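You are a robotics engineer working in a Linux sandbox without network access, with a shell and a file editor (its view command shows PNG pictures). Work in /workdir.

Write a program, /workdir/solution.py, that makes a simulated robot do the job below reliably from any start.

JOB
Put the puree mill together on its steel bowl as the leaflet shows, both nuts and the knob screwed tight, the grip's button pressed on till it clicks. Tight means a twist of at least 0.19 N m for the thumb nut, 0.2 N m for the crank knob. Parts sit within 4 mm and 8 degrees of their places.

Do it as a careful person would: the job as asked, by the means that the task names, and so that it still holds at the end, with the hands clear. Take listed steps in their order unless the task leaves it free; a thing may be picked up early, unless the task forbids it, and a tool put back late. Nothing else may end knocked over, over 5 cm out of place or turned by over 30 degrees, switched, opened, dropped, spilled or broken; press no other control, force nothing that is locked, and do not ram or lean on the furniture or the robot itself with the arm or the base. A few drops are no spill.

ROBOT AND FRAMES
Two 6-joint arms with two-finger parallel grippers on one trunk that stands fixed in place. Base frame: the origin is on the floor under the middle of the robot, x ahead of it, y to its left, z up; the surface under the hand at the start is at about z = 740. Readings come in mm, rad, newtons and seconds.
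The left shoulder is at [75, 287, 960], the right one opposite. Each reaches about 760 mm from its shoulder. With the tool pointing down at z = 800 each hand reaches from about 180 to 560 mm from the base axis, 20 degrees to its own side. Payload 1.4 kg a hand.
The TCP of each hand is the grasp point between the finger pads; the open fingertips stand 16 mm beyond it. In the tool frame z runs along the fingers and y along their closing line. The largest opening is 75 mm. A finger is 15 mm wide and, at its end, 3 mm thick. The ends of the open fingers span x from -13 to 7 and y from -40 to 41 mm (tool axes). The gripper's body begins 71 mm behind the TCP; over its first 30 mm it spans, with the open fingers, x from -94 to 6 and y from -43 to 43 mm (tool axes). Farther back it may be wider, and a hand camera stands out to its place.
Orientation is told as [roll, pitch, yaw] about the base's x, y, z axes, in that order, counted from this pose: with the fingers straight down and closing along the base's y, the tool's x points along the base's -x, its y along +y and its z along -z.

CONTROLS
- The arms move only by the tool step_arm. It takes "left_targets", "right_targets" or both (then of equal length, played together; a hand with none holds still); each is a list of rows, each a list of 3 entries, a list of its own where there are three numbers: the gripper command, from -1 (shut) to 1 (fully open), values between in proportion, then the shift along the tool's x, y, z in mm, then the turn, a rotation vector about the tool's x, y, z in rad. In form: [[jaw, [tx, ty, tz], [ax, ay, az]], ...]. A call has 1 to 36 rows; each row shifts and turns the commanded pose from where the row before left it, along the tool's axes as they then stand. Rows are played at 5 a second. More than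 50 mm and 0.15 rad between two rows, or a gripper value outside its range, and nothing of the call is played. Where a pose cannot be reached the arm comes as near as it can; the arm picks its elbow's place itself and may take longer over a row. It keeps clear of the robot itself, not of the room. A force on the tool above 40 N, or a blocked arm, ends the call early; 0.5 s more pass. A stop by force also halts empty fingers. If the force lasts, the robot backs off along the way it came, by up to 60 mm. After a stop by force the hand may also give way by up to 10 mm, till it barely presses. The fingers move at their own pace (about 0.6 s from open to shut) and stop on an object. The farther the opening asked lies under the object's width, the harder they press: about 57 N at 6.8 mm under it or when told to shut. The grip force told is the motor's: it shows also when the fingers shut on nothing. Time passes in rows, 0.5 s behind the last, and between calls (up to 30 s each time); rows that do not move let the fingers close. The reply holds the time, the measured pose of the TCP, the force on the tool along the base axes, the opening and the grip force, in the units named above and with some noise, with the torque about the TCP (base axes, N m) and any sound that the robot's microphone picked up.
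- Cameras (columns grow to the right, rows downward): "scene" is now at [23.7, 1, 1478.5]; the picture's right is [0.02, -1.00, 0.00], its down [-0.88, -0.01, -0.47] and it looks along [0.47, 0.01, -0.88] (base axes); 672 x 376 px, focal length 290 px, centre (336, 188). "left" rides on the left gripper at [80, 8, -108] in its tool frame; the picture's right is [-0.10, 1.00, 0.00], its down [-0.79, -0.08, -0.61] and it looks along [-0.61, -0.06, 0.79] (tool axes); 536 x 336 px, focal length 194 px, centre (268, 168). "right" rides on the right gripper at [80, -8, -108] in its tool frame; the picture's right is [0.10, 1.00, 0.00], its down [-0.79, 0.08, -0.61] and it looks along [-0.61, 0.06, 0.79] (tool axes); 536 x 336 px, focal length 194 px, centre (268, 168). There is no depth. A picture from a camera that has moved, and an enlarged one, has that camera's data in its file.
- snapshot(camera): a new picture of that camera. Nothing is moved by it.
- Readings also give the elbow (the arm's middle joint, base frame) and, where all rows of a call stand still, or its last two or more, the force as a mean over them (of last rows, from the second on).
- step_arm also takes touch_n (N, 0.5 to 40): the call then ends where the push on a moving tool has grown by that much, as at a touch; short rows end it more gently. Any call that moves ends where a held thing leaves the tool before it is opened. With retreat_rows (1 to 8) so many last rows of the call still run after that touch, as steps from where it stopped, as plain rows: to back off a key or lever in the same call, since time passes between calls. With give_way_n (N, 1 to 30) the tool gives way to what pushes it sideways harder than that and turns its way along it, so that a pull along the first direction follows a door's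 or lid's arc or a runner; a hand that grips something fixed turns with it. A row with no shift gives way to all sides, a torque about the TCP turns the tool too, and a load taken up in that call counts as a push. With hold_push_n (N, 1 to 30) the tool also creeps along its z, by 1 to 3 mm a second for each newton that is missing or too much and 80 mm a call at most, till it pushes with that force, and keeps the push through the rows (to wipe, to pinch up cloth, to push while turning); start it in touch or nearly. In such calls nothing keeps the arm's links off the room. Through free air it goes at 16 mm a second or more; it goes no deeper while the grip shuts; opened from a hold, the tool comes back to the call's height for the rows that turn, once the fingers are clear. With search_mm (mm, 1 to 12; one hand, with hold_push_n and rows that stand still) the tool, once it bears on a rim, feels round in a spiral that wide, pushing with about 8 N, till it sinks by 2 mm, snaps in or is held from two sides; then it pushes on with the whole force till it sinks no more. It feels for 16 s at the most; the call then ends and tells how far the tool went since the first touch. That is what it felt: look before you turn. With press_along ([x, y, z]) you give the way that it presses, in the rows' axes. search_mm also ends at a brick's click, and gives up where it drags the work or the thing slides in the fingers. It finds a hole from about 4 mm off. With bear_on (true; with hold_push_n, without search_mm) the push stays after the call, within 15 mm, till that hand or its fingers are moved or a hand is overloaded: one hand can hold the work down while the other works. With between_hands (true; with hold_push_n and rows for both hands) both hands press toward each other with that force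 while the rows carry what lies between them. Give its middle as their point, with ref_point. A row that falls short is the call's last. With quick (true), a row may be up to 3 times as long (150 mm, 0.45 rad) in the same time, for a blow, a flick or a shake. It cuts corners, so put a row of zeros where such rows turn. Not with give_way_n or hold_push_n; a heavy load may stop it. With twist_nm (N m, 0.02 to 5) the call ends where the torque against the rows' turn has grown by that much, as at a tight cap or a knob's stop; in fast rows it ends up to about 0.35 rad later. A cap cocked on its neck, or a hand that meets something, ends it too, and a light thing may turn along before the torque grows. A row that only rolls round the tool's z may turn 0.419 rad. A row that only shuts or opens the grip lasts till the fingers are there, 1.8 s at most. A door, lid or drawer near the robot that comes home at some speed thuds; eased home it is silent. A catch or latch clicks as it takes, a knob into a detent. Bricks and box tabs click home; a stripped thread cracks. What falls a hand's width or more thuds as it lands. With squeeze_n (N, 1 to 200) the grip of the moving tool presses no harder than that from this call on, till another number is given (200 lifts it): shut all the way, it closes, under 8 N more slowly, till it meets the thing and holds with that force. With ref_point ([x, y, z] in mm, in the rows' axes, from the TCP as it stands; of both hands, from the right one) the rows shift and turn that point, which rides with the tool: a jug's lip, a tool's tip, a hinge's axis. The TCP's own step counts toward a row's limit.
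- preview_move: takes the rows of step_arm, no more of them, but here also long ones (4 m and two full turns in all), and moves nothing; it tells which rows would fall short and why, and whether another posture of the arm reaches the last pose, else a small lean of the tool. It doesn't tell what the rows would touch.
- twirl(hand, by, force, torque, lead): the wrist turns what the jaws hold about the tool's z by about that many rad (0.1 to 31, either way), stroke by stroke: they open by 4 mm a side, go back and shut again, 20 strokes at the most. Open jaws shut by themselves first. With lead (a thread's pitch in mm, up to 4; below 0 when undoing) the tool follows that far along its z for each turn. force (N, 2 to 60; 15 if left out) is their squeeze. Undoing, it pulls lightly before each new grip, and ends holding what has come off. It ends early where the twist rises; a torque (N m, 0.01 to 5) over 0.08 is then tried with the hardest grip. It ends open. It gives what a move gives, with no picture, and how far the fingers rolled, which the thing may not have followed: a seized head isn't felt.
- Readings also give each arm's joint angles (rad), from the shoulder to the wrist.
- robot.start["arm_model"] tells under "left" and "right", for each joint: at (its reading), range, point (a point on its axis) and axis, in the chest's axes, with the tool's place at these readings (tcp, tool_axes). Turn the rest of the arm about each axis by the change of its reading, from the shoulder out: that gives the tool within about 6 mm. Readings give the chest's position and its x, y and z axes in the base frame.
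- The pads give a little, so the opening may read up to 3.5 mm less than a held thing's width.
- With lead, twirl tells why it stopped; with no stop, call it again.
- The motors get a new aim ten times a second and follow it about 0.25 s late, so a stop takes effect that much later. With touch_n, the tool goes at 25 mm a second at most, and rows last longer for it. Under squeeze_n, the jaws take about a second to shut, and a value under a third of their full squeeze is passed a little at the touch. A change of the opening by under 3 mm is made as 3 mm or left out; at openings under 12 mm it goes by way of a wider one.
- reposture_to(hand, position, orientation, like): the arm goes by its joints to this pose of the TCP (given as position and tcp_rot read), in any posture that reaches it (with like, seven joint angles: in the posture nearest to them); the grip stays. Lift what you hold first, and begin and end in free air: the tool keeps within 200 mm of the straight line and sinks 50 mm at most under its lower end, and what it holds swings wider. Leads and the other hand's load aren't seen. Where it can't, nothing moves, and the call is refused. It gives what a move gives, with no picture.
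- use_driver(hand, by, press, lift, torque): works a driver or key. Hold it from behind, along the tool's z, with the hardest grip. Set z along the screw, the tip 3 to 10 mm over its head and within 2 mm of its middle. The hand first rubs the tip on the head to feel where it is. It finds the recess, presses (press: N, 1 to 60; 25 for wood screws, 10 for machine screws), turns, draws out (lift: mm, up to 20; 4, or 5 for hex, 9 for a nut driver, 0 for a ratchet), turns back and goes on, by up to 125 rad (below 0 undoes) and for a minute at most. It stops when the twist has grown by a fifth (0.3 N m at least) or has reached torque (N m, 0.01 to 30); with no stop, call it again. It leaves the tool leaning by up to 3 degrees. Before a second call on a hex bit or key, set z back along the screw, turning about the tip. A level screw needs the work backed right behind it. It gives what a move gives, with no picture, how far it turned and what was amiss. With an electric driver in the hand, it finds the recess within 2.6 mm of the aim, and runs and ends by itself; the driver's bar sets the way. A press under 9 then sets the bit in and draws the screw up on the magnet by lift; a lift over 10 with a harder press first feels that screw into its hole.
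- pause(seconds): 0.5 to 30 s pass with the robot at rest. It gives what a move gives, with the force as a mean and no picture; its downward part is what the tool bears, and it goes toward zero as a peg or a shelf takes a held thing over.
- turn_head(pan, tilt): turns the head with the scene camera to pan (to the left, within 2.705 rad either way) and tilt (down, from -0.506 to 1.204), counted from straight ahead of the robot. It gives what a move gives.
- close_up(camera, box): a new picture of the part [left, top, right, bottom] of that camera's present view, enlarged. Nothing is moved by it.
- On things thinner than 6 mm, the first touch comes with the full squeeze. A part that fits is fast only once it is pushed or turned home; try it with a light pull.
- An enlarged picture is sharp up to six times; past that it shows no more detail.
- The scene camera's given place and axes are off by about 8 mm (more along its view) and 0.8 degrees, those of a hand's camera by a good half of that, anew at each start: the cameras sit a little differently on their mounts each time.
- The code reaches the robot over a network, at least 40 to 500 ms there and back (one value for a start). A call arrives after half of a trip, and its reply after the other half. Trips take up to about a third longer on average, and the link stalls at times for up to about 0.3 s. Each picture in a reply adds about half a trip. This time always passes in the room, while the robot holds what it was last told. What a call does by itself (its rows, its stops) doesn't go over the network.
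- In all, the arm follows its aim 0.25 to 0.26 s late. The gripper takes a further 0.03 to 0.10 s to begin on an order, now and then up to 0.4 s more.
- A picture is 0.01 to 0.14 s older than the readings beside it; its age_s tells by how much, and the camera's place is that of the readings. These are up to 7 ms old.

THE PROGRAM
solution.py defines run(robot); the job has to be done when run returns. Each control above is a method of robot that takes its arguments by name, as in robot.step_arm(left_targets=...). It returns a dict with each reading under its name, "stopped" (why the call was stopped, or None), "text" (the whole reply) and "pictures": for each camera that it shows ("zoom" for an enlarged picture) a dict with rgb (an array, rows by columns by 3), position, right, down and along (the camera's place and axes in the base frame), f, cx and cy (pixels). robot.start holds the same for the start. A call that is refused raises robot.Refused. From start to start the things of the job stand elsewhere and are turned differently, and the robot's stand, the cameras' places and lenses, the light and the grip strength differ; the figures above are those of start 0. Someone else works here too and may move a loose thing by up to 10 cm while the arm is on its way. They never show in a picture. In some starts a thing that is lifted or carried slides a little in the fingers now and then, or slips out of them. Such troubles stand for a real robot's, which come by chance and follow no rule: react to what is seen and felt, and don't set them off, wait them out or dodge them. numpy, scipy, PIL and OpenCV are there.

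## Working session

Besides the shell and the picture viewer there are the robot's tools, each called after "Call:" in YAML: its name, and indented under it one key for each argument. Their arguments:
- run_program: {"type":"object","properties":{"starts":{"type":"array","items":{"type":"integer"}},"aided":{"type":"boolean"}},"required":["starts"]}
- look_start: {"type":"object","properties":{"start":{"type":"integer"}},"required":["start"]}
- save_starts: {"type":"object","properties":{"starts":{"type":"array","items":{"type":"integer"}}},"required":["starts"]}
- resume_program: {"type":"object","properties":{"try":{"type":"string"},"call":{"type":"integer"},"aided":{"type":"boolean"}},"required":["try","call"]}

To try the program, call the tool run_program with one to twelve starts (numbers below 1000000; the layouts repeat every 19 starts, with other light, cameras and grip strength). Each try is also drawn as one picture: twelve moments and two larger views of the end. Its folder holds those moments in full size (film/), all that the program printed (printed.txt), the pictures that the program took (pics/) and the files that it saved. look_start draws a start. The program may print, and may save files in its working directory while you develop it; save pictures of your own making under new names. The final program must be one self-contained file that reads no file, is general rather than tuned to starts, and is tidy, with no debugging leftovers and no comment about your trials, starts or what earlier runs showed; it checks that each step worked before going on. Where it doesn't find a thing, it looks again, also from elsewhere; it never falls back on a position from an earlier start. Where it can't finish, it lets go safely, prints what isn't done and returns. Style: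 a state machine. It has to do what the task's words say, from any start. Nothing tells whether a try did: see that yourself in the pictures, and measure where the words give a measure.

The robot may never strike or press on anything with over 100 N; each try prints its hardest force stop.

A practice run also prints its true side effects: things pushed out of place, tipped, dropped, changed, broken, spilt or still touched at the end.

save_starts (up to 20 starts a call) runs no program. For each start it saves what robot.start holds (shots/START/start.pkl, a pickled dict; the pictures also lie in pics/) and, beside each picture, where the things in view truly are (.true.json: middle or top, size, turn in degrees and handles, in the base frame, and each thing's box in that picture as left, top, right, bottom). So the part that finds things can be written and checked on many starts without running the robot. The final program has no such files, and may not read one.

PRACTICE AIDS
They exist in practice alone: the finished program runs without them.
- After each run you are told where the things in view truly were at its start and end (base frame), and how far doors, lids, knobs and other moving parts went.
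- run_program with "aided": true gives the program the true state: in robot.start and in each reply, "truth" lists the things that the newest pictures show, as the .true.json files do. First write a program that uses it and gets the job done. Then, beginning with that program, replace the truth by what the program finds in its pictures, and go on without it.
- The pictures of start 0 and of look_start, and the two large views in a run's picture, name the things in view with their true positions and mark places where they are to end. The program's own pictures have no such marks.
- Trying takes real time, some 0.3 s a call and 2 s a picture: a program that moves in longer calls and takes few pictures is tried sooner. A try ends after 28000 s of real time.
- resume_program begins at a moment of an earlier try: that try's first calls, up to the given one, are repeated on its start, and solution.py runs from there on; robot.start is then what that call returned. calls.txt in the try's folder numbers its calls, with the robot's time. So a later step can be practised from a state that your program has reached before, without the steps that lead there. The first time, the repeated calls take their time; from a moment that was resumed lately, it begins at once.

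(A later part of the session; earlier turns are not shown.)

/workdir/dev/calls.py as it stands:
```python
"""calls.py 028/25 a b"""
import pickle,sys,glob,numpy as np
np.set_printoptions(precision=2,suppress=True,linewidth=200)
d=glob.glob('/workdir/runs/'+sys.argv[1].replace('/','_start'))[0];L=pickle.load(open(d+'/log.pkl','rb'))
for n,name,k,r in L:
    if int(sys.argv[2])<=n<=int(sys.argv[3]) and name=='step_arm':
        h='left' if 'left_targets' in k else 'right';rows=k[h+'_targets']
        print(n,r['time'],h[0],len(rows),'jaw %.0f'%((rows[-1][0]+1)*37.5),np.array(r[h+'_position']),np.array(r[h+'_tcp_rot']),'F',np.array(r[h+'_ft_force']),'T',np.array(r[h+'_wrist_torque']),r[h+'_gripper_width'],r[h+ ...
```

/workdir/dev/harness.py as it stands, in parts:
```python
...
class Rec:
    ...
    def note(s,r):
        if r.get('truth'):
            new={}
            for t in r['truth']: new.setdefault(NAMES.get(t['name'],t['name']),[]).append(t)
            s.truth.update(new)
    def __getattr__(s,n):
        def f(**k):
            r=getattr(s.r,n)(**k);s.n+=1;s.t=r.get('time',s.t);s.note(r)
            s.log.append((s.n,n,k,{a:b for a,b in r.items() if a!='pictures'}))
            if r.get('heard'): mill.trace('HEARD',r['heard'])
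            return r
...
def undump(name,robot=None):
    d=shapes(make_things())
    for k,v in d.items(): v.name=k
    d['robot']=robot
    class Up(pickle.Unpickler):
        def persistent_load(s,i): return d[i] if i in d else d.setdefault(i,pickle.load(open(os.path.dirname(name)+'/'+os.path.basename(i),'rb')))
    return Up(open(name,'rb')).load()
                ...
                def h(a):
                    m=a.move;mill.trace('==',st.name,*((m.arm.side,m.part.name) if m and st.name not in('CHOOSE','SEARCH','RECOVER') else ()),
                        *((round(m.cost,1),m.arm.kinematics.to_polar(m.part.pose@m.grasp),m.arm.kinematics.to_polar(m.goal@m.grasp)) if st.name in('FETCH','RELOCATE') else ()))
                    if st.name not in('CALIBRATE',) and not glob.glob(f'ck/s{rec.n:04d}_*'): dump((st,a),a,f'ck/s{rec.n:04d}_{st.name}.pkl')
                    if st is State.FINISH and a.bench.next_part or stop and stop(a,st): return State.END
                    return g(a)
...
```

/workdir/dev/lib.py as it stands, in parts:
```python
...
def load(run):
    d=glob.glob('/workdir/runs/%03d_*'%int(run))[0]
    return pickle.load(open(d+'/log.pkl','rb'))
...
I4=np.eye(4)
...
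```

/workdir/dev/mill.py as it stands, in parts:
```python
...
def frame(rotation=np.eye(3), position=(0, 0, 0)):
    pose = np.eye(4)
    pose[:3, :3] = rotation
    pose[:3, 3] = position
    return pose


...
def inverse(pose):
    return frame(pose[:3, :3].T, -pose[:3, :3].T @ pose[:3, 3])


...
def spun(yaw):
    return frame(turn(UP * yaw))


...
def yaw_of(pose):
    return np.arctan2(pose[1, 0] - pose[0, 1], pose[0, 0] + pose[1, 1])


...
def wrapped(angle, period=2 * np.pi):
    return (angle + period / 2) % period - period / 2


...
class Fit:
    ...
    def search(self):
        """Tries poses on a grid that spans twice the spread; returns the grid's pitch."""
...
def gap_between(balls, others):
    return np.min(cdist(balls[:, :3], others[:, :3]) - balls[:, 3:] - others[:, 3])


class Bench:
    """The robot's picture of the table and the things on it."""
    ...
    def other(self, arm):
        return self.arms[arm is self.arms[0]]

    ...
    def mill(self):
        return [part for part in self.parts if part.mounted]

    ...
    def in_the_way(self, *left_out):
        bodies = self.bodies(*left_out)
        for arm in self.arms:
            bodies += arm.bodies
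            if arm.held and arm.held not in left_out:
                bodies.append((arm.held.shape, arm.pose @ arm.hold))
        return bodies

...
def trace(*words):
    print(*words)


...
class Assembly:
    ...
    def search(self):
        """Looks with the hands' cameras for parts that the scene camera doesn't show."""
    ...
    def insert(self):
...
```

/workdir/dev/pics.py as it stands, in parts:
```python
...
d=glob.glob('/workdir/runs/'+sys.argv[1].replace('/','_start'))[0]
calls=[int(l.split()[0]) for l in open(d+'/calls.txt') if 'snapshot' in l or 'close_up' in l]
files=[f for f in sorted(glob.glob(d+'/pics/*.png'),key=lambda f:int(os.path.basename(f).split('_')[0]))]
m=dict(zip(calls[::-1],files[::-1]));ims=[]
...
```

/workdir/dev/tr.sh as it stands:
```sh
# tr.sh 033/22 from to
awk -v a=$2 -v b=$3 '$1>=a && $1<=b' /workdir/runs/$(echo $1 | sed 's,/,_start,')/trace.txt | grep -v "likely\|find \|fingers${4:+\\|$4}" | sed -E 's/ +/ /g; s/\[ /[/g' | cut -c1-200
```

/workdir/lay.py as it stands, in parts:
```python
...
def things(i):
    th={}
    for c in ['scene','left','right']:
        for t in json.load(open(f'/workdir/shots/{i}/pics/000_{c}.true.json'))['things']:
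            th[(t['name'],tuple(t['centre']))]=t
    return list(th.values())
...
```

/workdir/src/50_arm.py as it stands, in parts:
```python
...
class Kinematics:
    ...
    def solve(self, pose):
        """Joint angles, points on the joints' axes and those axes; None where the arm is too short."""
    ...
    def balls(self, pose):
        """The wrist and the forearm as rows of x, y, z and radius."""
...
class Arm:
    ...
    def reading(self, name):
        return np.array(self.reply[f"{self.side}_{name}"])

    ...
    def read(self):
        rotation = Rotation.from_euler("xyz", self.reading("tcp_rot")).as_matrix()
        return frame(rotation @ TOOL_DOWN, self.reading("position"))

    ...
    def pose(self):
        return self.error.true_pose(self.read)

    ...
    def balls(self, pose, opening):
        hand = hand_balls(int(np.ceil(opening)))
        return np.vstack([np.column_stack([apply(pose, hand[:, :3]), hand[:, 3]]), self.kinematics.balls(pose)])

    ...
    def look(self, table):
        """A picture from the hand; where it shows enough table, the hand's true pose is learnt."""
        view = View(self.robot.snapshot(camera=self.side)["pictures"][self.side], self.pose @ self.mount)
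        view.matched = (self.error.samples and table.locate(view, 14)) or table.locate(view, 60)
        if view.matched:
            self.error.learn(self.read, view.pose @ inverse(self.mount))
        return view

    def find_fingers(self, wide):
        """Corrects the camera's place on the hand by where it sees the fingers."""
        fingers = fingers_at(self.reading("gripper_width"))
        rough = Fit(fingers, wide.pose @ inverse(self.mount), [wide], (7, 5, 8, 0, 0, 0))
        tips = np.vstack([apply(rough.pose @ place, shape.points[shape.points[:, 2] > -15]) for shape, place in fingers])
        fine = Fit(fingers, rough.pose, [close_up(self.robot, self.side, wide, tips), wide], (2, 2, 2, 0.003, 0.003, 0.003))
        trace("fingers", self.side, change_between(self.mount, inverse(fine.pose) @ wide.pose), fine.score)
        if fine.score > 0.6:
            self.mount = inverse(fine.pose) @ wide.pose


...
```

```bash
cd /workdir; cat > dev/oor.py <<'EOF'
import pickle,glob,sys
for d in sorted(glob.glob('/workdir/runs/'+sys.argv[1].replace('/','_start')+'*')):
    L=pickle.load(open(d+'/log.pkl','rb'))
    for n,name,k,r in L:
        if 'out of reach' in r.get('text',''):
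            t=r['text'];i=t.index('out of reach');print(d[-3:],n,len(k.get('left_targets') or k.get('right_targets')),t[i-11:i-6],t[i+48:].split('\n')[0][:210])
EOF
python3 dev/oor.py 048 | awk '{k=$1 $5 $6 $7; if (c[k]++<1) print}'; sh dev/tr.sh 048/97 86 96 look;  python3 dev/calls.py 048/97 88 96; sh dev/tr.sh 048/100 426 461 look; python3 dev/calls.py 048/100 459 461
```

```text
100 461 34 
left row 15 (row 15: joint 6 at its end (1 is at the shoulder); short by 8.0 mm and 0.052 rad)
left row 14 (row 14: joint 6 at its end (1 is at the shoulder); short by 10.0 mm and 0.07 rad)
t97 96 20 
left row 2 (row 2: the arm would meet the other arm; short by 11.0 mm and 0.0 rad)
left row 1 (row 1: the arm would meet the other arm; short by 4.0 mm and 0.0 rad)
t98 842 1 right row 1 (row 1: the arm can't take that pose from this posture; short by 0.0 mm and 0.052 rad)
89 180 == CHOOSE
89 180 == RELOCATE left knob 7.5 [642.14 -1.02 759.43 -0.24 -0. -0.8 0. ] [319.16 0.19 759.43 -0.46 -0. -0.8 0. ]
95 195 measure knob True [(0.82, 230)] [0.09 -0.12 0. -0. -0. 0. ] [399.89 -252.94 740. ] 3.0 T[397.0, -252.0] z[740.0, 754.0] yaw175.0 tilt0
96 197 ## Setback: the left arm stopped: out of reach.
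96 197 == RECOVER
88 178.7 r 1 jaw 42 [ 438.9 -299.8  760. ] [-0.05  0.04 -0.07] F [0.2 0.9 1.1] T [ 0.01  0.04 -0.03] 42.2 0.0  
89 179.7 r 2 jaw 42 [ 437.3 -300.   779.8] [-0.05  0.05 -0.07] F [-0.2 -0.5 -0.5] T [ 0.   -0.04 -0.01] 42.2 0.1  
90 185.6 r 17 jaw 42 [186.4 -84.4 990.7] [-0.04 -0.72  0.53] F [1.3 1.2 0.7] T [-0.01  0.    0.09] 42.2 0.0  
91 186.6 r 1 jaw 75 [186.4 -85.8 989.9] [-0.04 -0.72  0.53] F [0.3 1.  1.6] T [-0.05  0.02 -0.01] 75.0 0.1  
92 187.6 l 1 jaw 45 [205.6 136.4 995.3] [-0.06 -0.72 -0.81] F [ 0.5  1.  -0.3] T [-0.01  0.02 -0.02] 45.1 0.0  
93 195.1 l 34 jaw 45 [ 392.6 -218.7  782.8] [-0.07 -0.81 -1.24] F [ 0.1 -0.4 -1.1] T [ 0.01  0.02 -0.01] 45.1 0.1  
96 196.7 l 20 jaw 45 [ 395.6 -224.9  781.8] [-0.06 -0.81 -1.24] F [-2.   3.4  1. ] T [-0.02 -0.05 -0.03] 45.1 0.1  
426 803 ## The left nut is tightened with 0.39 N m.
431 808 == CHECK left left nut
437 810 measure hopper True [(0.82, 1212)] [-0.31 0.19 0.31 0. -0. 0.29] [326.61 53.87 800.31] 50.0 T[331.0, 54.0] z[800.0, 884.0] yaw50.0 tilt0
441 810 measure left nut True [(0.82, 461)] [0.38 -0.48 0.39 0.09 -0.11 0. ] [382.1 119.91 872.24] 60.1 T[386.0, 120.0] z[872.0, 886.0] yaw-72.0 tilt0
441 810 check left nut [0.23 0.14 -0.07] 0.1 10.1
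441 810 ## The left nut is in place.
441 810 == CHOOSE
441 810 == FETCH right right nut 1.3 [321.51 0.09 760. -0.09 0. 0. 0. ] [357.35 0.94 892.31 -0.06 -0. -0. -0. ]
448 828 measure right nut True [(0.79, 229)] [2.05 1. 0. 0. -0. 0. ] [382.05 -269. 740. ] -30.0 T[388.0, -268.0] z[740.0, 754.0] yaw101.0 tilt0
450 834 settle [1.75 0.43 1.48 -0. -0. 0. ]
452 838 settle [0.41 0.02 0.23 -0. -0. 0. ]
453 840 grips right True 26 24.3 56.8
454 841 == ALIGN right right nut
455 848 grips right True 26 24.3 57.3
459 848 hold right nut True [(0.71, 250)] [-0.57 -0.75 0.07 -0.22 0.07 0. ] [269.43 -13.27 898.42] 20.0 T[274.0, -13.0] z[898.0, 912.0] yaw151.0 tilt0
459 848 measure hopper True [(0.57, 639)] [0.08 -0.05 -0. 0. -0. 0.1 ] [326.68 53.82 800.31] 50.1 T[331.0, 54.0] z[800.0, 884.0] yaw50.0 tilt0
459 848 == BRACE right right nut
461 855 ## Setback: the left arm stopped: out of reach.
461 855 == RECOVER
460 851.4 r 7 jaw 0 [266.2   9.1 920.2] [-0.08 -0.01  2.82] F [3.9 6.  0.3] T [-0.05  0.03 -0.05] 24.3 56.3  
461 855.0 l 34 jaw 50 [397.9 154.8 924. ] [ 0.05 -0.7  -2.19] F [-2.8 -0.3 -0.6] T [-0.02  0.    0.03] 50.0 0.1  
```

```bash
cd /workdir/dev; cat > seg.py <<'EOF'
from lib import *
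st=pickle.load(open('/workdir/shots/0/start.pkl','rb'));b=Bench(types.SimpleNamespace(start=st))
def pts(a):
    P=a.kinematics.solve(a.read)[1];P=[P[1],P[2],P[3],P[4],a.read[:3,3]]
    return [np.linspace(p,q,30) for p,q in zip(P,P[1:])]
def D():
    l,r=map(pts,b.arms);return np.array([[cdist(x,y).min() for y in r] for x in l]).round()
lo=np.full((4,4),1e3)
for d in sorted(glob.glob('/workdir/runs/04[28]_*')):
    L=pickle.load(open(d+'/log.pkl','rb'))
    for n,name,k,r in L:
        if name!='step_arm' or 'left_position' not in r or 'right_position' not in r: continue
        for a in b.arms: a.reply=r
        if 'meet the other' in r['text']:
            if n in(79,96): print(d,n,'\n',D(),gap_between(*[a.balls(a.read,a.reading('gripper_width')) for a in b.arms]),r['left_elbow'],r['right_elbow'])
        elif not d.endswith('97'): m=D();lo=np.minimum(lo,np.minimum(m,m.T))
print(lo)
EOF
python3 seg.py
```

```text
/workdir/runs/042_start32 79 
 [[433. 322. 315. 315.]
 [282. 258. 293. 347.]
 [225. 196. 242. 290.]
 [192. 121. 151. 159.]] 18.594403089034543 [36.0, 385.0, 1200.9] [188.9, -103.9, 1114.0]
/workdir/runs/048_start97 96 
 [[419. 298. 240. 199.]
 [337. 288. 225. 128.]
 [337. 336. 282. 160.]
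 [344. 390. 338. 206.]] 35.353270417984874 [210.2, 93.9, 1079.9] [30.2, -394.9, 1195.0]
[[365. 229. 226. 193.]
 [229. 203. 185. 112.]
 [226. 185. 185.  98.]
 [193. 112.  98.  45.]]
```

```bash
cd /workdir/dev; cat > seg.py <<'EOF'
from lib import *
st=pickle.load(open('/workdir/shots/0/start.pkl','rb'));b=Bench(types.SimpleNamespace(start=st))
out=[]
for d in sorted(glob.glob('/workdir/runs/04[28]_*')):
    L=pickle.load(open(d+'/log.pkl','rb'));best={}
    for n,name,k,r in L:
        if name!='step_arm' or 'left_position' not in r or 'right_position' not in r: continue
        for a in b.arms: a.reply=r
        for a in b.arms:
            o=b.other(a);H=o.balls(o.read,o.reading('gripper_width'));F=a.kinematics.balls(a.read)
            g=np.array([gap_between(F[i:i+1],H) for i in range(len(F))]);key='meet the other' in r['text']
            if len(g)>1 and g[:5].min()<best.get(key,(1e9,))[0]: best[key]=(g[:5].min(),n,a.side,g.round())
    for k,v in best.items(): print(d[-3:],k,*v[1:])
EOF
python3 seg.py; ls ../runs/048_start97/film
```

```text
t25 False 276 right [155. 116.  86.  70.  67.  63.  77.  73.]
t32 False 299 right [166. 128.  96.  78.  70.  63.  75.  69.]
t32 True 79 right [ 39.  19.  20.  27.  31.  51.  75. 113.]
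t34 False 62 right [ 75.  70.  74.  75.  80.  99. 120. 157.]
t38 False 85 right [ 86.  60.  50.  50.  41.  41.  83. 102.]
100 False 141 left [151. 109.  74.  51.  42.  31.  35.  26.]
102 False 137 right [177. 131.  89.  53.  35.  31.  45.  23.]
103 False 121 right [ 88.  71.  65.  57.  39.  46.  79. 103.]
104 False 42 right [ 94.  71.  65.  70.  69.  77.  99. 122.]
t96 False 148 left [151. 110.  77.  59.  56.  56.  73.  67.]
t97 False 93 left [ 53.  35.  44.  62.  70.  82. 120. 140.]
t97 True 96 left [ 51.  35.  47.  64.  70.  83. 123. 144.]
t98 False 268 right [156. 118.  87.  71.  63.  51.  70.  66.]
t99 False 178 left [125.  81.  43.  23.  22.  20.  44.  48.]
00_0s.png
01_17s.png
02_52s.png
03_74s.png
04_96s.png
05_128s.png
06_159s.png
07_207s.png
08_238s.png
09_274s.png
10_334s.png
11_366s.png
```

View /workdir/runs/048_start97/film.png

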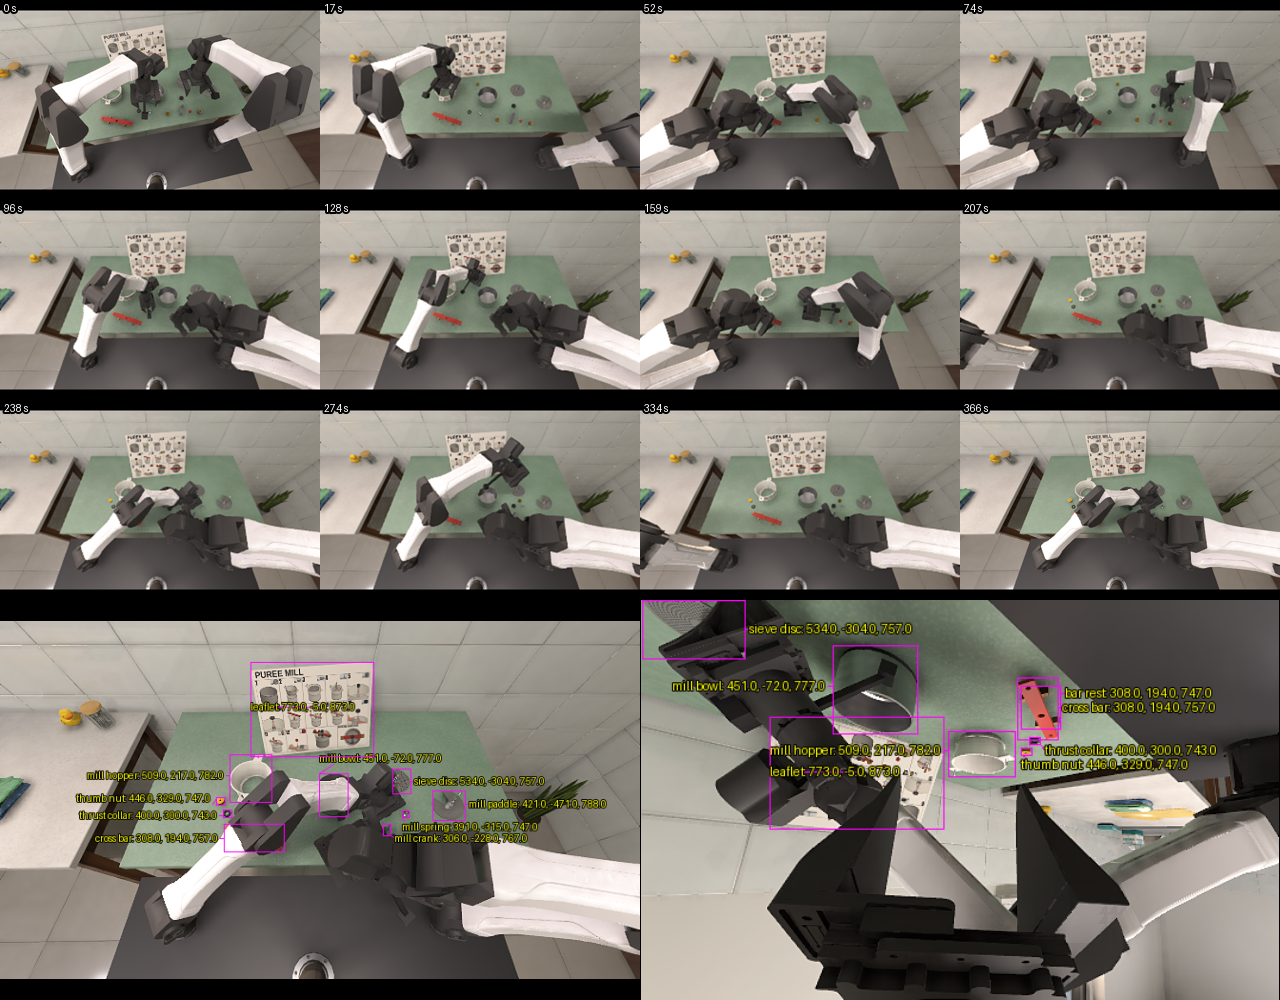

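```bash
cd /workdir; grep "measure hopper\|== " runs/048_start100/trace.txt | awk '$1>=290 && $1<=440' | sed -E 's/ +/ /g; s/\[ /[/g; s/\[\(.*\)\]//' | cut -c1-150; python3 dev/kicks.py 048/100 | head -20; cat dev/kicks.py
```

```text
290 566 == CHECK left collar
294 566 measure hopper True  [-0.2 -1.21 0.24 0. -0. 0.19] [333.13 60.27 800.21] 49.5 T[338.0, 60.0] z[800.0, 884.0] yaw50.0 tilt0
298 566 == CHOOSE
298 566 == FETCH left bar 5.1 [292.24 0.25 771. 1.36 0. -0. -0. ] [364.53 -0.79 883.21 -1.49 0. 0. -0. ]
309 592 == ALIGN left bar
315 606 measure hopper True  [0.03 -0.05 0.11 -0. 0. -0.02] [333.16 60.22 800.31] 49.5 T[338.0, 60.0] z[800.0, 884.0] yaw50.0 tilt0
315 606 == INSERT left bar
328 639 == CHECK left bar
332 639 measure hopper True  [-0.13 -0.14 -0.05 0. -0. 0.5 ] [333.03 60.08 800.26] 50.0 T[338.0, 60.0] z[800.0, 884.0] yaw50.0 tilt0
336 639 == CHOOSE
336 639 == FETCH left left nut 2.7 [289.08 -0.32 760. 0.48 -0. 0. 0. ] [371.66 -0.49 892.26 -0.47 0. -0. 0. ]
345 661 == ALIGN left left nut
352 670 measure hopper True  [0.04 0.23 -0.06 -0. -0. 0.03] [333.07 60.31 800.21] 50.0 T[338.0, 60.0] z[800.0, 884.0] yaw50.0 tilt0
352 670 == BRACE left left nut
360 686 measure hopper True  [-4.07 -5.55 4.18 -1.24 0.16 -0.21] [329. 54.76 804.38] 49.8 T[333.0, 56.0] z[800.0, 891.0] yaw50.0 tilt2
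360 686 measure hopper True  [-0.07 0.01 0. 0. 0. 0.1 ] [328.93 54.77 804.38] 49.9 T[333.0, 56.0] z[800.0, 891.0] yaw50.0 tilt2
360 686 == INSERT left left nut
366 703 == SCREW left left nut
373 712 measure hopper True  [-1.28 -1.02 -1.16 -0.14 0.44 -0.47] [327.65 53.75 803.22] 49.4 T[332.0, 55.0] z[799.0, 890.0] yaw51.0 tilt2
387 737 measure hopper True  [-0.32 -0.02 -0.24 0.09 0.18 0.03] [327.33 53.73 802.99] 49.5 T[332.0, 55.0] z[799.0, 890.0] yaw51.0 tilt2
401 762 measure hopper True  [-0.61 -0.06 0.17 -0.35 0.13 -0.24] [326.71 53.67 803.15] 49.2 T[332.0, 55.0] z[799.0, 890.0] yaw50.0 tilt2
415 788 measure hopper True  [0.26 0.06 -0.17 0.17 -0.12 0.45] [326.97 53.74 802.98] 49.7 T[332.0, 55.0] z[799.0, 890.0] yaw51.0 tilt2
421 794 measure hopper True  [-0.06 -0.05 0.07 -0.34 0.13 0.05] [326.91 53.68 803.05] 49.7 T[332.0, 55.0] z[799.0, 890.0] yaw50.0 tilt2
431 808 == CHECK left left nut
437 810 measure hopper True  [-0.31 0.19 0.31 0. -0. 0.29] [326.61 53.87 800.31] 50.0 T[331.0, 54.0] z[800.0, 884.0] yaw50.0 tilt0
048_start100 196 INSERT paddle b[-2,18,0,-3,0] h[-2,17,0,-23,0]; 358 BRACE left nut b[-4,-5,0,0,0] h[-5,-4,4,0,2]; 430 SCREW left nut h[-1,-1,-2,0,-2]
"""kicks.py run/start... : jumps of the bowl and hopper once the bowl is placed"""
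import pickle,sys,glob,numpy as np
for a in sys.argv[1:]:
  for d in sorted(glob.glob('/workdir/runs/'+a.replace('/','_start')+'*')):
    L=pickle.load(open(d+'/log.pkl','rb'));st={};since={}
    for l in open(d+'/trace.txt'):
        w=l.split()
        if len(w)>3 and w[2]=='==': st[int(w[0])]=' '.join(w[3:4]+w[5:7]).split(' [')[0]
        if 'is in place' in l: since['mill '+w[4]]=int(w[0])
    last={};out=[]
    for n,name,k,r in L:
        o=[]
        for t in r.get('truth') or []:
            if t['name'] in('mill bowl','mill hopper'):
                v=np.array([*t['centre'],t['yaw'],t['tilt']]);c=v-last.get(t['name'],v);last[t['name']]=v
                if np.abs(c).max()>1 and n>since.get(t['name'],9999): o.append(t['name'][5]+str(c.astype(int).tolist()).replace(' ',''))
        if o: out.append(f"{n} {st[max(x for x in st if x<n)]} "+' '.join(o))
    print(d[14:],'; '.join(out))
```

```bash
cd /workdir; python3 dev/kicks.py 048; sh dev/tr.sh 048/100 186 200; python3 dev/calls.py 048/100 190 200; sh dev/tr.sh 048/103 165 189 look;  python3 dev/calls.py 048/103 176 185
```

```text
048_start100 196 INSERT paddle b[-2,18,0,-3,0] h[-2,17,0,-23,0]; 358 BRACE left nut b[-4,-5,0,0,0] h[-5,-4,4,0,2]; 430 SCREW left nut h[-1,-1,-2,0,-2]
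048_start102 
048_start103 184 INSERT hopper b[-3,25,0,4,0]
048_start104 362 INSERT spring h[2,-1,0,-3,0]; 438 INSERT bar b[-6,-1,0,-6,0] h[-6,-1,8,0,12]
048_start96 218 INSERT paddle h[-1,-1,0,2,0]; 342 BRACE left nut b[0,-3,0,1,0] h[0,-2,4,0,2]; 417 SCREW left nut h[0,-1,-3,0,-3]; 451 BRACE right nut b[-5,6,0,0,0] h[-4,6,3,1,2]; 523 SCREW right nut h[-1,1,-2,0,-2]; 588 BRACE knob b[-5,8,0,0,0] h[-4,7,3,1,2]; 835 BRACE button b[-1,-2,0,0,0] h[0,-3,2,-1,2]; 851 PRESS button h[0,-1,-2,0,-2]
048_start97 
048_start98 371 BRACE left nut b[0,-4,0,0,0] h[-1,-2,3,0,2]; 442 SCREW left nut h[1,-2,-3,0,-2]; 477 BRACE right nut b[-4,5,0,0,0] h[-3,6,4,1,2]; 551 SCREW right nut h[0,1,-3,0,-3]; 622 BRACE knob b[-5,6,0,0,0] h[-3,6,3,1,2]; 920 BRACE button b[-1,-3,0,0,0] h[0,-2,2,-1,2]; 936 PRESS button h[0,-1,-2,0,-2]
048_start99 252 INSERT paddle b[2,3,0,4,0] h[0,3,0,-1,0]; 350 INSERT bar b[-7,-10,0,-5,0] h[-6,-9,0,-4,0]; 353 INSERT bar b[-8,-2,0,-3,0] h[-6,-2,0,-6,0]; 355 INSERT bar b[-2,3,0,-2,0] h[-3,3,0,-2,0]; 404 BRACE left nut b[0,-2,0,0,0] h[-2,-2,8,0,1]; 407 INSERT left nut h[0,-1,-2,0,1]; 425 INSERT left nut h[0,-1,-4,0,-4]; 439 BRACE left nut b[-1,-3,0,0,0] h[-1,-3,6,1,2]; 456 INSERT left nut h[0,-1,-4,0,-3]; 470 BRACE left nut b[-1,-3,0,0,0] h[0,-3,6,-1,2]; 541 SCREW left nut h[0,-2,-4,0,-3]; 572 BRACE right nut b[-4,5,0,0,0] h[-4,6,4,1,2]; 642 SCREW right nut h[-1,0,-3,0,-2]; 712 BRACE knob b[-3,7,0,0,0] h[-2,6,2,1,2]; 1009 BRACE button b[-1,-4,0,0,0] h[-1,-3,3,-1,3]; 1023 PRESS button h[0,-2,-3,0,-3]
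186 370 grips right True 12 10.8 56.9
187 371 == ALIGN right paddle
189 382 grips right True 12 10.8 57.0
190 382 look left 84 [-0.27 -0.25 -0.68 -0.03 -0.11 0.04]
191 382 look right 150 [-1.58 -0.43 0.44 -0.19 -0.07 0.01]
193 382 hold paddle True [(0.61, 1078)] [0.14 0.33 -0.42 -0.41 -0.61 -0.06] [333.28 40.44 888.64] -18.2 T[337.0, 41.0] z[888.0, 985.0] yaw-18.0 tilt0
193 382 measure disc True [(0.77, 236)] [-0.21 0.18 -0.05 -0. -0. 0. ] [335.27 41.78 802.84] 56.9 T[339.0, 42.0] z[803.0, 838.0] yaw74.0 tilt0
193 382 == INSERT right paddle
195 388 look right 130 [0.5 0.04 0.18 -0.17 -0.07 0.09]
195 388 settle [0.03 -0.84 0.21 -0.01 -0. -0. ]
196 392 down 24.7 26.4
197 395 down 14.4 19.7
198 395 look right 130 [-1.09 1.46 0.96 0.37 -0.01 0.11]
198 395 stuck 20.7
194 388.4 r 21 jaw 0 [336.5  58.1 910.4] [-0.08 -0.27  2.1 ] F [ 1.3  1.7 -0.6] T [-0.01  0.01  0.01] 10.8 57.1  
196 391.9 r 13 jaw 0 [337.6  66.3 900.7] [-0.1  -0.3   2.11] F [ 0.9  1.  -1.3] T [0.09 0.01 0.03] 10.8 56.9  
197 395.2 r 13 jaw 0 [337.7  67.4 894.1] [-0.1  -0.31  2.11] F [-5.2 -5.6 -1.8] T [ 0.03 -0.03 -0.02] 10.8 56.6  
199 396.7 r 3 jaw 0 [336.9  65.3 900.3] [-0.1  -0.3   2.11] F [-2.  -1.6 -2.2] T [ 0.13 -0.03 -0.02] 10.8 56.9  
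200 403.5 r 31 jaw 0 [337.7  67.2 894.4] [-0.11 -0.31  2.12] F [-1.5 -0.5 -0.5] T [0.03 0.   0.02] 10.8 57.7  
167 346 measure hopper True [(0.73, 1115)] [0.02 0.1 0. -0. -0. -0.08] [569.67 217.8 740. ] 97.0 T[575.0, 214.0] z[740.0, 824.0] yaw-84.0 tilt0
169 352 settle [0.87 1.25 -0.09 -0. -0. 0. ]
170 354 grips left True 4.5 4.8 56.7
171 356 == ALIGN left hopper
172 363 grips left True 4.5 4.8 57.3
176 363 hold hopper True [(0.62, 1582)] [-1.25 -0.58 -0.14 0.03 0.18 0.93] [339.58 -82.1 830.27] 99.6 T[340.0, -81.0] z[829.0, 916.0] yaw-82.0 tilt1
176 363 measure bowl True [(0.58, 697)] [0.21 0.13 -0.2 -0. -0. -0. ] [341.89 -81.06 739.8 ] 30.0 T[342.0, -80.0] z[740.0, 814.0] yaw120.0 tilt0
176 363 == INSERT left hopper
178 370 settle [-0.83 0.39 -1.42 0. -0. -0. ]
180 375 settle [-0.41 0.04 0.72 0. -0. -0. ]
181 378 down 7.3 8.7
182 382 down -3 -0.0
182 382 grips left True 4.5 4.8 57.3
185 385 == CHECK left hopper
189 385 measure hopper False [(0.09, 1865), (0.1, 1855)] [0. 0. 0. 0. 0. 0.] [341.89 -81.06 799.8 ] 98.7 T[339.0, -54.0] z[749.0, 949.0] yaw-64.0 tilt31
189 385 ## Setback: the hopper is not on the mill.
189 385 == RECOVER
177 370.2 l 19 jaw 0 [264.2 -97.6 879.5] [ 0.18 -0.08 -1.45] F [-0.4  0.6 -2.1] T [-0.02  0.11 -0.01] 4.8 57.3  
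179 374.8 l 18 jaw 0 [264.9 -97.3 881.5] [ 0.18 -0.08 -1.45] F [ 0.9 -0.1 -1.9] T [ 0.    0.09 -0.02] 4.8 57.3  
181 378.4 l 13 jaw 0 [265.5 -96.8 870.8] [ 0.18 -0.08 -1.45] F [-1.1  1.7 -1.8] T [ 0.    0.1  -0.02] 4.8 56.6  
182 381.6 l 13 jaw 0 [266.1 -96.3 862. ] [ 0.18 -0.08 -1.45] F [-0.8  2.2 -2.6] T [-0.02  0.11 -0.02] 4.8 57.3  
183 382.6 l 2 jaw 0 [265.3 -96.9 862.3] [ 0.18 -0.09 -1.45] F [ 1.6 -7.9  1.9] T [ 0.18  0.13 -0.01] 4.8 57.0  
184 383.6 l 1 jaw 26 [266.  -93.9 862.4] [ 0.19 -0.08 -1.45] F [-0.1 -1.6  0.8] T [ 0.06 -0.01  0.02] 25.9 0.1  
185 385.3 l 5 jaw 26 [266.3 -93.7 911.9] [ 0.18 -0.07 -1.45] F [-0.4  1.6 -1.7] T [-0.04 -0.05 -0.03] 25.9 0.0  
```

```bash
cd /workdir; cat > dev/ins.sh <<'EOF'
# ins.sh 048 part : insert histories
for f in /workdir/runs/$1*/trace.txt; do awk -v p="$2" -v f=$(basename $(dirname $f) | sed 's/.*start//') '/==/{if(on)print s; on=($4=="INSERT" && $0~p); s=f" "$1" "$NF":"} on&&/settle/{x=$0; sub(/.*\[ */,"",x); split(x,a," "); s=s sprintf(" (%.1f %.1f)",a[1],a[2])} on&&/ down /{s=s" "$5} on&&/stuck/{s=s" s"$4} on&&/ dab /{s=s" d"}' $f; done
EOF
for p in paddle spring collar bar crank nut knob grip button; do sh dev/ins.sh 048 $p; done; sh dev/tr.sh 048/104 420 447;  sh dev/tr.sh 048/99 340 360 look
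```

```text
100 193 paddle: (0.0 -0.8) 26.4 19.7 s20.7 s20.6 s22.3 s23.0
100 213 paddle: (0.0 -0.5) 24.4 10.4 1.6 s2.2 s1.7
104 324 paddle: (-0.7 -1.7) (1.6 0.2) (-0.7 -0.9) 24.4 15.2 0.5
96 211 paddle: (-1.2 -2.0) (-0.2 0.3) 24.3 12.6 -1.3
98 227 paddle: (-1.2 -0.4) (-0.0 0.6) 24.0 14.1 0.2
99 247 paddle: (-0.1 0.0) 23.6 10.1 1.0
100 249 spring: (0.3 -0.4) 36.6 23.1 -0.8
104 357 spring: (1.0 -0.6) (0.2 1.2) 40.8 29.4 3.1 s3.9 0.9
96 244 spring: (-0.6 0.3) 38.3 26.4 0.1
98 260 spring: (-0.2 -2.0) (0.2 -0.7) 36.4 23.8 1.5
99 278 spring: (-0.3 0.9) (0.5 -0.5) 37.0 24.4 0.9
100 282 collar: (0.3 0.6) 23.5 11.5 -0.3
104 394 collar: (0.0 -1.2) (0.6 -0.3) 24.9 13.5 -0.5
96 273 collar: (0.7 -0.2) 23.4 10.7 -0.8
98 293 collar: (0.1 -1.0) (0.0 -0.3) 24.0 11.7 -0.0
99 311 collar: (-0.8 -0.7) (0.1 0.6) 22.4 10.2 0.1
100 315 bar: (1.3 0.9) (0.6 0.5) 12.8 10.6 s11.3 0.9
104 427 bar: (0.7 -0.6) (0.9 2.2) (2.3 -0.0) 23.5 s24.5 13.0 s12.7 6.5 s6.8 s6.9
96 306 bar: (0.4 0.2) 13.4 3.0 -0.1
98 327 bar: (1.5 1.2) (0.4 0.2) 17.6 s17.5 s17.6 0.6 -0.6
99 345 bar: (1.2 0.9) (0.1 -0.5) 20.6 s21.1 s21.6 s19.7 s19.3
99 366 bar: (1.6 0.7) (0.3 1.0) 12.7 1.2 0.3
96 549 crank: (1.1 0.3) (-0.2 -0.2) 15.6 6.3 0.3
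98 580 crank: (2.1 0.2) (0.7 -0.2) 19.8 10.0 0.1 -0.1
99 671 crank: (-0.5 -0.7) 16.8 4.8 -1.1
100 360 nut: (0.9 2.3) (0.4 -0.2) 4.6 3.0
96 344 nut: (0.8 0.2) 6.8 3.8
96 453 nut: (-0.3 -0.5) 4.4 4.0
98 373 nut: (1.7 1.5) (0.4 0.7) 5.6 4.0
98 479 nut: (1.6 -3.0) (-1.0 -0.1) 4.2 4.3
99 406 nut: (2.6 1.2) (-2.0 -0.1) (-0.2 -0.4) 10.2 s10.2 s10.1 s10.2 s10.1
99 441 nut: (0.3 0.1) 11.1 s11.7 s11.7 s11.7 s11.6
99 472 nut: (-1.1 -0.8) (-0.5 0.2) 4.3 4.1
99 574 nut: (-0.1 -0.3) 5.2 4.5
96 590 knob: (-0.6 0.7) (-0.6 0.1) 6.0 5.6
98 624 knob: (-0.3 -2.1) (-0.4 -0.8) 6.0 5.9
99 714 knob: (0.2 -1.5) (-0.1 -1.3) 7.1 6.9
96 797 grip: (-0.6 0.6) 32.8 20.7 -0.6
98 877 grip: (1.2 0.3) (-0.0 0.5) 32.4 19.8 -0.8
99 936 grip: (-0.2 -0.3) 34.9 23.0 -0.8
96 837 button: (1.0 0.8) (0.7 0.8) d
98 922 button: (-0.6 0.8) (0.8 0.0) d
99 1011 button: (-0.4 0.5) d
420 996 look left 285 [0.03 0.2 0.14 -0.02 0.01 0.06]
420 996 settle [-0.31 -1.02 -0.8 -0. 0. -0. ]
421 998 grips left True 26 24.7 52.2
422 999 == ALIGN left bar
423 1007 grips left True 26 24.7 51.9
424 1007 look left 67 [-1.49 -1.84 -1.02 0.25 -0.26 0.01]
425 1007 look right 75 [0.54 0.58 -0.99 0.16 0.05 0.15]
427 1007 hold bar True [(0.7, 915)] [0.12 1.11 1.73 0.04 0.28 0.46] [349.96 -75.08 914.83] 98.1 T[351.0, -75.0] z[914.0, 922.0] yaw-82.0 tilt1
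427 1007 measure hopper True [(0.67, 1481)] [-0.08 0.05 0.08 0. -0. -0.05] [351.48 -74.61 799.98] 97.9 T[352.0, -75.0] z[800.0, 884.0] yaw98.0 tilt0
427 1007 == INSERT left bar
429 1015 look left 64 [0.19 -0.51 0.61 0.09 -0.02 0.08]
429 1015 settle [0.66 -0.59 1.61 0. -0. 0. ]
431 1020 look left 66 [0.64 1.31 1.46 0.01 0.21 -0.1 ]
431 1020 settle [0.93 2.23 2.82 0. 0. -0. ]
433 1026 look left 64 [0.78 0.02 -1.09 -0.03 -0.15 0.17]
433 1026 settle [2.27 -0.04 1.04 -0. -0.01 0. ]
434 1030 down 12.6 23.5
435 1030 look left 68 [-0.79 -0.27 1.02 0.08 -0.05 0.01]
435 1030 stuck 24.5
438 1043 down 6.1 13.0
439 1043 look left 61 [-0.51 0.56 -0.35 -0.05 0.14 -0.19]
439 1043 stuck 12.7
442 1055 down -3 6.5
443 1055 look left 64 [2.06 0.74 0.22 -0.06 -0.06 0.14]
443 1055 stuck 6.8
446 1065 look left 63 [-0.16 0.62 -0.08 -0.02 0.17 -0.02]
446 1065 stuck 6.9
446 1065 grips left True 26 25.2 51.9
447 1068 == ALIGN left bar
340 731 == ALIGN left bar
341 739 grips left True 26 25.1 51.9
345 739 hold bar True [(0.82, 887)] [-0.09 -0.04 -0.34 0.07 0.73 -0.02] [352.08 -27.72 914.1 ] -71.8 T[344.0, -29.0] z[913.0, 921.0] yaw-72.0 tilt1
345 739 measure hopper True [(0.67, 1353)] [-0.11 0.11 0.33 0. 0. 0. ] [351.46 -29.31 800.22] 108.2 T[344.0, -30.0] z[800.0, 884.0] yaw108.0 tilt0
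345 739 == INSERT left bar
347 747 settle [1.16 0.92 0.76 -0. 0. 0. ]
349 752 settle [0.13 -0.48 0.4 -0. 0. 0. ]
350 756 down 12.0 20.6
351 756 stuck 21.1
354 765 stuck 21.6
357 774 stuck 19.7
360 784 stuck 19.3
360 784 grips left True 26 25.1 52.1
```

```bash
cd /workdir; ls runs/048_start99/pics | head -8; cat runs/048_start99/pics/$(ls runs/048_start99/pics | grep zoom.json | head -1); cat > dev/replay.py <<'EOF'
from harness import *
class Replay:
    class Refused(Exception): pass
    def __init__(s,run,n):
        s.d=d='/workdir/runs/'+run.replace('/','_start');s.L={x[0]:x for x in pickle.load(open(d+'/log.pkl','rb'))};s.n=n
        calls=[int(l.split()[0]) for l in open(d+'/calls.txt') if 'snapshot' in l or 'close_up' in l]
        s.pics=dict(zip(calls[::-1],sorted(glob.glob(d+'/pics/*.png'),key=lambda f:-int(os.path.basename(f).split('_')[0]))));s.truth={}
        for i in range(min(s.L),n+1): Rec.note(s,s.L[i][3])
    def picture(s,n):
        j=json.load(open(s.pics[n][:-4]+'.json'));j['rgb']=cv2.imread(s.pics[n])[...,::-1].copy();return j
    def __getattr__(s,name):
        def f(**k):
            s.n+=1;_,nm,kk,r=s.L[s.n];assert nm==name,(s.n,nm,name);r=dict(r);Rec.note(s,r)
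            if s.n in s.pics: r['pictures']={('zoom' if name=='close_up' else k['camera']):s.picture(s.n)}
            return r
        return f
def at(run,n):
    R=Replay(run,n);st,A=undump(glob.glob(R.d+f'/ck/s{n:04d}_*.pkl')[0],R);return st,A
def states(run,pat):
    import re
    return [int(l.split()[0]) for l in open('/workdir/runs/'+run.replace('/','_start')+'/trace.txt') if re.search(pat,l)]
mill.trace=lambda *a:None
EOF
cat > dev/b1.py <<'EOF'
from replay import *
_l=Arm.look
for run in sys.argv[1:]:
  for n in states(run,'INSERT .* bar'):
    st,A=at(run,n);b=A.bench;h=b.things['hopper'];bar=b.things['bar'];print(run,n)
    def look(arm,table):
        v=_l(arm,table);P=arm.pose@arm.hold
        def errs(H,P): 
            S=H@frame(position=bar.place)@spun(np.pi*(abs(wrapped(yaw_of(H)-yaw_of(P)))>2));E=inverse(S)@P;return np.r_[E[:3,3],yaw_of(E)/DEG].round(1)
        f=b.fit(h,[v],(2,2,1,0.003,.003,.02));g=Fit([(bar.shape,I4)],P,[v],(1,1,1,.005,.005,.01),b.in_the_way(bar))
        print('  ',A.robot.n,len(v.matched[0]),'believed',errs(h.pose,P),'hopperfit',errs(f.pose,P),'both',errs(f.pose,g.pose),round(f.score,2),round(g.score,2));return v
    Arm.look=look
    try: A.insert()
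    except Setback as e: print(e)
EOF
cd dev; python3 b1.py 048/96 048/98 048/99 048/100 048/104
```

```text
000_left.json
000_left.png
000_right.json
000_right.png
000_scene.json
000_scene.png
005_scene.json
005_scene.png
{"position": [25.9, -0.0, 1479.6], "right": [-0.0014, -1.0, 0.0], "down": [-0.8683, 0.0012, -0.4961], "along": [0.4961, -0.0007, -0.8683], "f": 926.0, "cx": -239.5, "cy": 20.0, "age_s": 0.039}048/96 306
   308 138 believed [ 0.1 -0.5 22.5 -0.2] hopperfit [-0.1 -0.1 22.4  2.1] both [-0.6 -0.2 22.3  2.1] 0.85 0.77
048/98 327
   329 119 believed [ 0.7 -1.8 22.5 -0.1] hopperfit [-0.1 -1.5 23.1 -0.1] both [-0.7 -1.4 22.5  0. ] 0.85 0.77
   331 126 believed [ 0.2 -0.4 22.6  0.2] hopperfit [-0.2 -0.2 23.1  0.2] both [-0.7 -0.1 22.6  0.3] 0.85 0.72
   333 122 believed [-2.  -0.7 17.5  0. ] hopperfit [-2.8 -0.2 17.9  0. ] both [-3.3 -0.2 17.4  0.2] 0.86 0.78
   336 123 believed [-1.5 -0.3 17.6 -0.2] hopperfit [-2.  -0.2 18.1 -0.2] both [-2.6 -0.1 17.5 -0.1] 0.85 0.79
048/99 345
   347 135 believed [-0.5  1.4 24.3  0.1] hopperfit [-0.5  1.3 24.3  0.1] both [-0.5  1.3 24.4  0.1] 0.81 0.76
   349 130 believed [ 0.5 -0.  24.   0. ] hopperfit [ 0.5 -0.1 24.2 -0.2] both [ 0.5 -0.  24.5 -0.1] 0.77 0.72
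   351 147 believed [ 2.1 -2.8 21.1 -0.5] hopperfit [-4.8  4.7 21.1  1.8] both [-4.7  4.7 21.8  1.9] 0.73 0.68
   354 154 believed [-0.1 -6.6 21.6 -0.3] hopperfit [-2.9  1.7 22.3  1.5] both [-2.   1.6 23.7  1.8] 0.24 0.53
   357 150 believed [-0.2 -7.1 19.7 -0.7] hopperfit [-3.  -8.2 19.2 -1.1] both [-2.1 -8.3 22.4 -1.3] 0.12 0.6
   360 150 believed [ 0.4 -7.2 19.3 -1. ] hopperfit [-4.  -2.9 19.7 -2. ] both [-3.1 -3.  23.1 -2.2] 0.19 0.62
048/99 366
   368 185 believed [-0.5  1.9 23.8  0.3] hopperfit [-0.2  1.7 23.3  0.8] both [-0.3  1.8 23.5  0.9] 0.77 0.75
   370 178 believed [-1.   0.4 22.5 -0.2] hopperfit [-0.7  0.3 22.1 -0.1] both [-0.7  0.3 22.8 -0. ] 0.82 0.76
048/100 315
   317 173 believed [-1.6  0.4 22.8 -0.2] hopperfit [-1.5  0.5 22.9 -0.2] both [-1.2  0.5 22.6 -0.1] 0.87 0.82
   319 171 believed [-0.9  0.2 23.5 -0. ] hopperfit [-0.8  0.3 23.4 -0.1] both [-0.5  0.2 23.1  0.1] 0.86 0.82
   322 160 believed [-0.4  0.7 11.3  0. ] hopperfit [-0.4  0.9 11.3 -0.5] both [-0.1  0.7 11.  -0.3] 0.81 0.82
048/104 427
   429 64 believed [-0.6 -0.7 25.   0.1] hopperfit [ 0.1 -1.1 25.2 -0.1] both [-0.3 -0.8 24.  -0.2] 0.72 0.59
   431 66 believed [ 2.1 -1.2 26.3 -0. ] hopperfit [ 1.8 -1.2 25.2 -0.1] both [ 1.6 -0.9 24.7 -0.3] 0.71 0.59
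   433 64 believed [-0.4 -2.4 24.6  0.2] hopperfit [-0.3 -2.5 24.6 -0. ] both [-0.5 -2.2 24.1 -0.3] 0.74 0.65
   435 68 believed [-1.3 -0.8 24.5  0.1] hopperfit [-1.1 -1.5 24.1  0. ] both [-1.1 -1.3 23.7 -0.2] 0.72 0.63
   439 61 believed [ 2.  -0.3 12.7  0.1] hopperfit [ 1.6 -4.1 14.9  0.8] both [ 3.4 -3.4 15.7 -0.1] 0.33 0.4
   443 64 believed [ 2.9 -2.   6.8 -0.1] hopperfit [ 4.7 -4.3 10.5  1.3] both [ 6.4 -3.5 10.6  0.4] 0.28 0.43
   446 63 believed [ 2.9 -0.8  6.9 -0. ] hopperfit [ 4.8 -3.8  9.9  0.8] both [ 6.5 -3.  10.5  0.1] 0.31 0.44
```

```bash
cd /workdir; python3 dev/kicks.py 028 033 039 042 2>&1 | sed -E 's/[0-9]+ (BRACE|SCREW)[^;]*;?//g' | cut -c1-260; for r in 028 033 039 042; do for p in paddle spring collar bar crank grip; do echo -n "$r $p $(cat runs/${r}_*/trace.txt | grep -c "INSERT .*$p"); "; done; done
```

```text
028_start22 
028_start25 
028_start32 154 INSERT disc b[16,8,0,-15,0] h[15,8,0,-19,0]; 157 INSERT disc h[0,-1,0,-19,0]; 159 INSERT disc b[23,17,2,-3,2] h[21,16,3,7,3]; 160 INSERT disc b[17,-23,-2,337,-2] h[-33,-20,11,95,0]; 163 INSERT disc h[-5,0,-2,-1,7]; 164 INSERT disc h[4,-1,2,1,-7
028_start38 
033_start22 
033_start25 303 INSERT left nut b[-1,-3,0,-2,0] h[-3,-2,0,-2,0];   
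033_start29 
033_start38 
039_start25 
039_start38 353 CHOOSE b[-3,3,0,1,0] h[-3,2,1,0,0]; 369 CHOOSE b[-2,3,0,1,0] h[-3,3,0,1,0]; 370 CHOOSE b[0,-3,0,-1,0] h[0,-3,0,-1,0]
039_start44 146 CHOOSE h[0,2,1,0,0]; 147 CHOOSE h[1,-2,-1,0,0]; 154 CHOOSE h[2,1,0,0,0]; 214 CHOOSE b[3,4,0,2,0] h[2,2,2,0,1]; 215 CHOOSE b[-1,-2,0,0,0]; 301 CHOOSE b[-3,-1,0,1,0] h[-5,-2,2,2,2]
039_start57 165 CHOOSE h[2,-1,0,0,0]; 172 CHOOSE h[1,2,0,0,0]; 173 CHOOSE h[0,-2,1,0,1]; 181 CHOOSE h[0,-2,1,0,1]; 282 CHOOSE h[0,-2,0,1,0]; 336 CHOOSE b[2,-3,0,-3,0] h[0,-2,1,1,1]; 337 CHOOSE h[2,0,0,-1,-1]
042_start25 159 INSERT disc h[-1,-1,0,2,0];    547 RECOVER h[0,1,-2,0,-2]; 572 FETCH right nut b[-5,7,0,1,0] h[-4,6,3,1,2];     923 INSERT button h[0,-1,-2,0,-2]
042_start32      
042_start34 162 INSERT disc b[11,4,0,-3,0] h[10,4,0,-7,0]; 164 INSERT disc b[3,-9,0,4,0] h[3,-9,7,-1,19]; 166 INSERT disc h[-6,0,3,1,-4]; 168 INSERT disc h[-8,-1,3,0,-13]; 170 INSERT disc h[9,1,-4,1,15]; 171 INSERT disc h[6,0,-2,1,6]; 188 FETCH disc 1.1 h[-1,0
042_start38 306 INSERT bar h[0,2,0,-1,0];         
028 paddle 2; 028 spring 1; 028 collar 1; 028 bar 1; 028 crank 0; 028 grip 0; 033 paddle 1; 033 spring 1; 033 collar 1; 033 bar 1; 033 crank 0; 033 grip 0; 039 paddle 3; 039 spring 0; 039 collar 0; 039 bar 0; 039 crank 0; 039 grip 0; 042 paddle 3; 042 spring 3; 042 collar 3; 042 bar 3; 042 crank 3; 042 grip 1; 
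```

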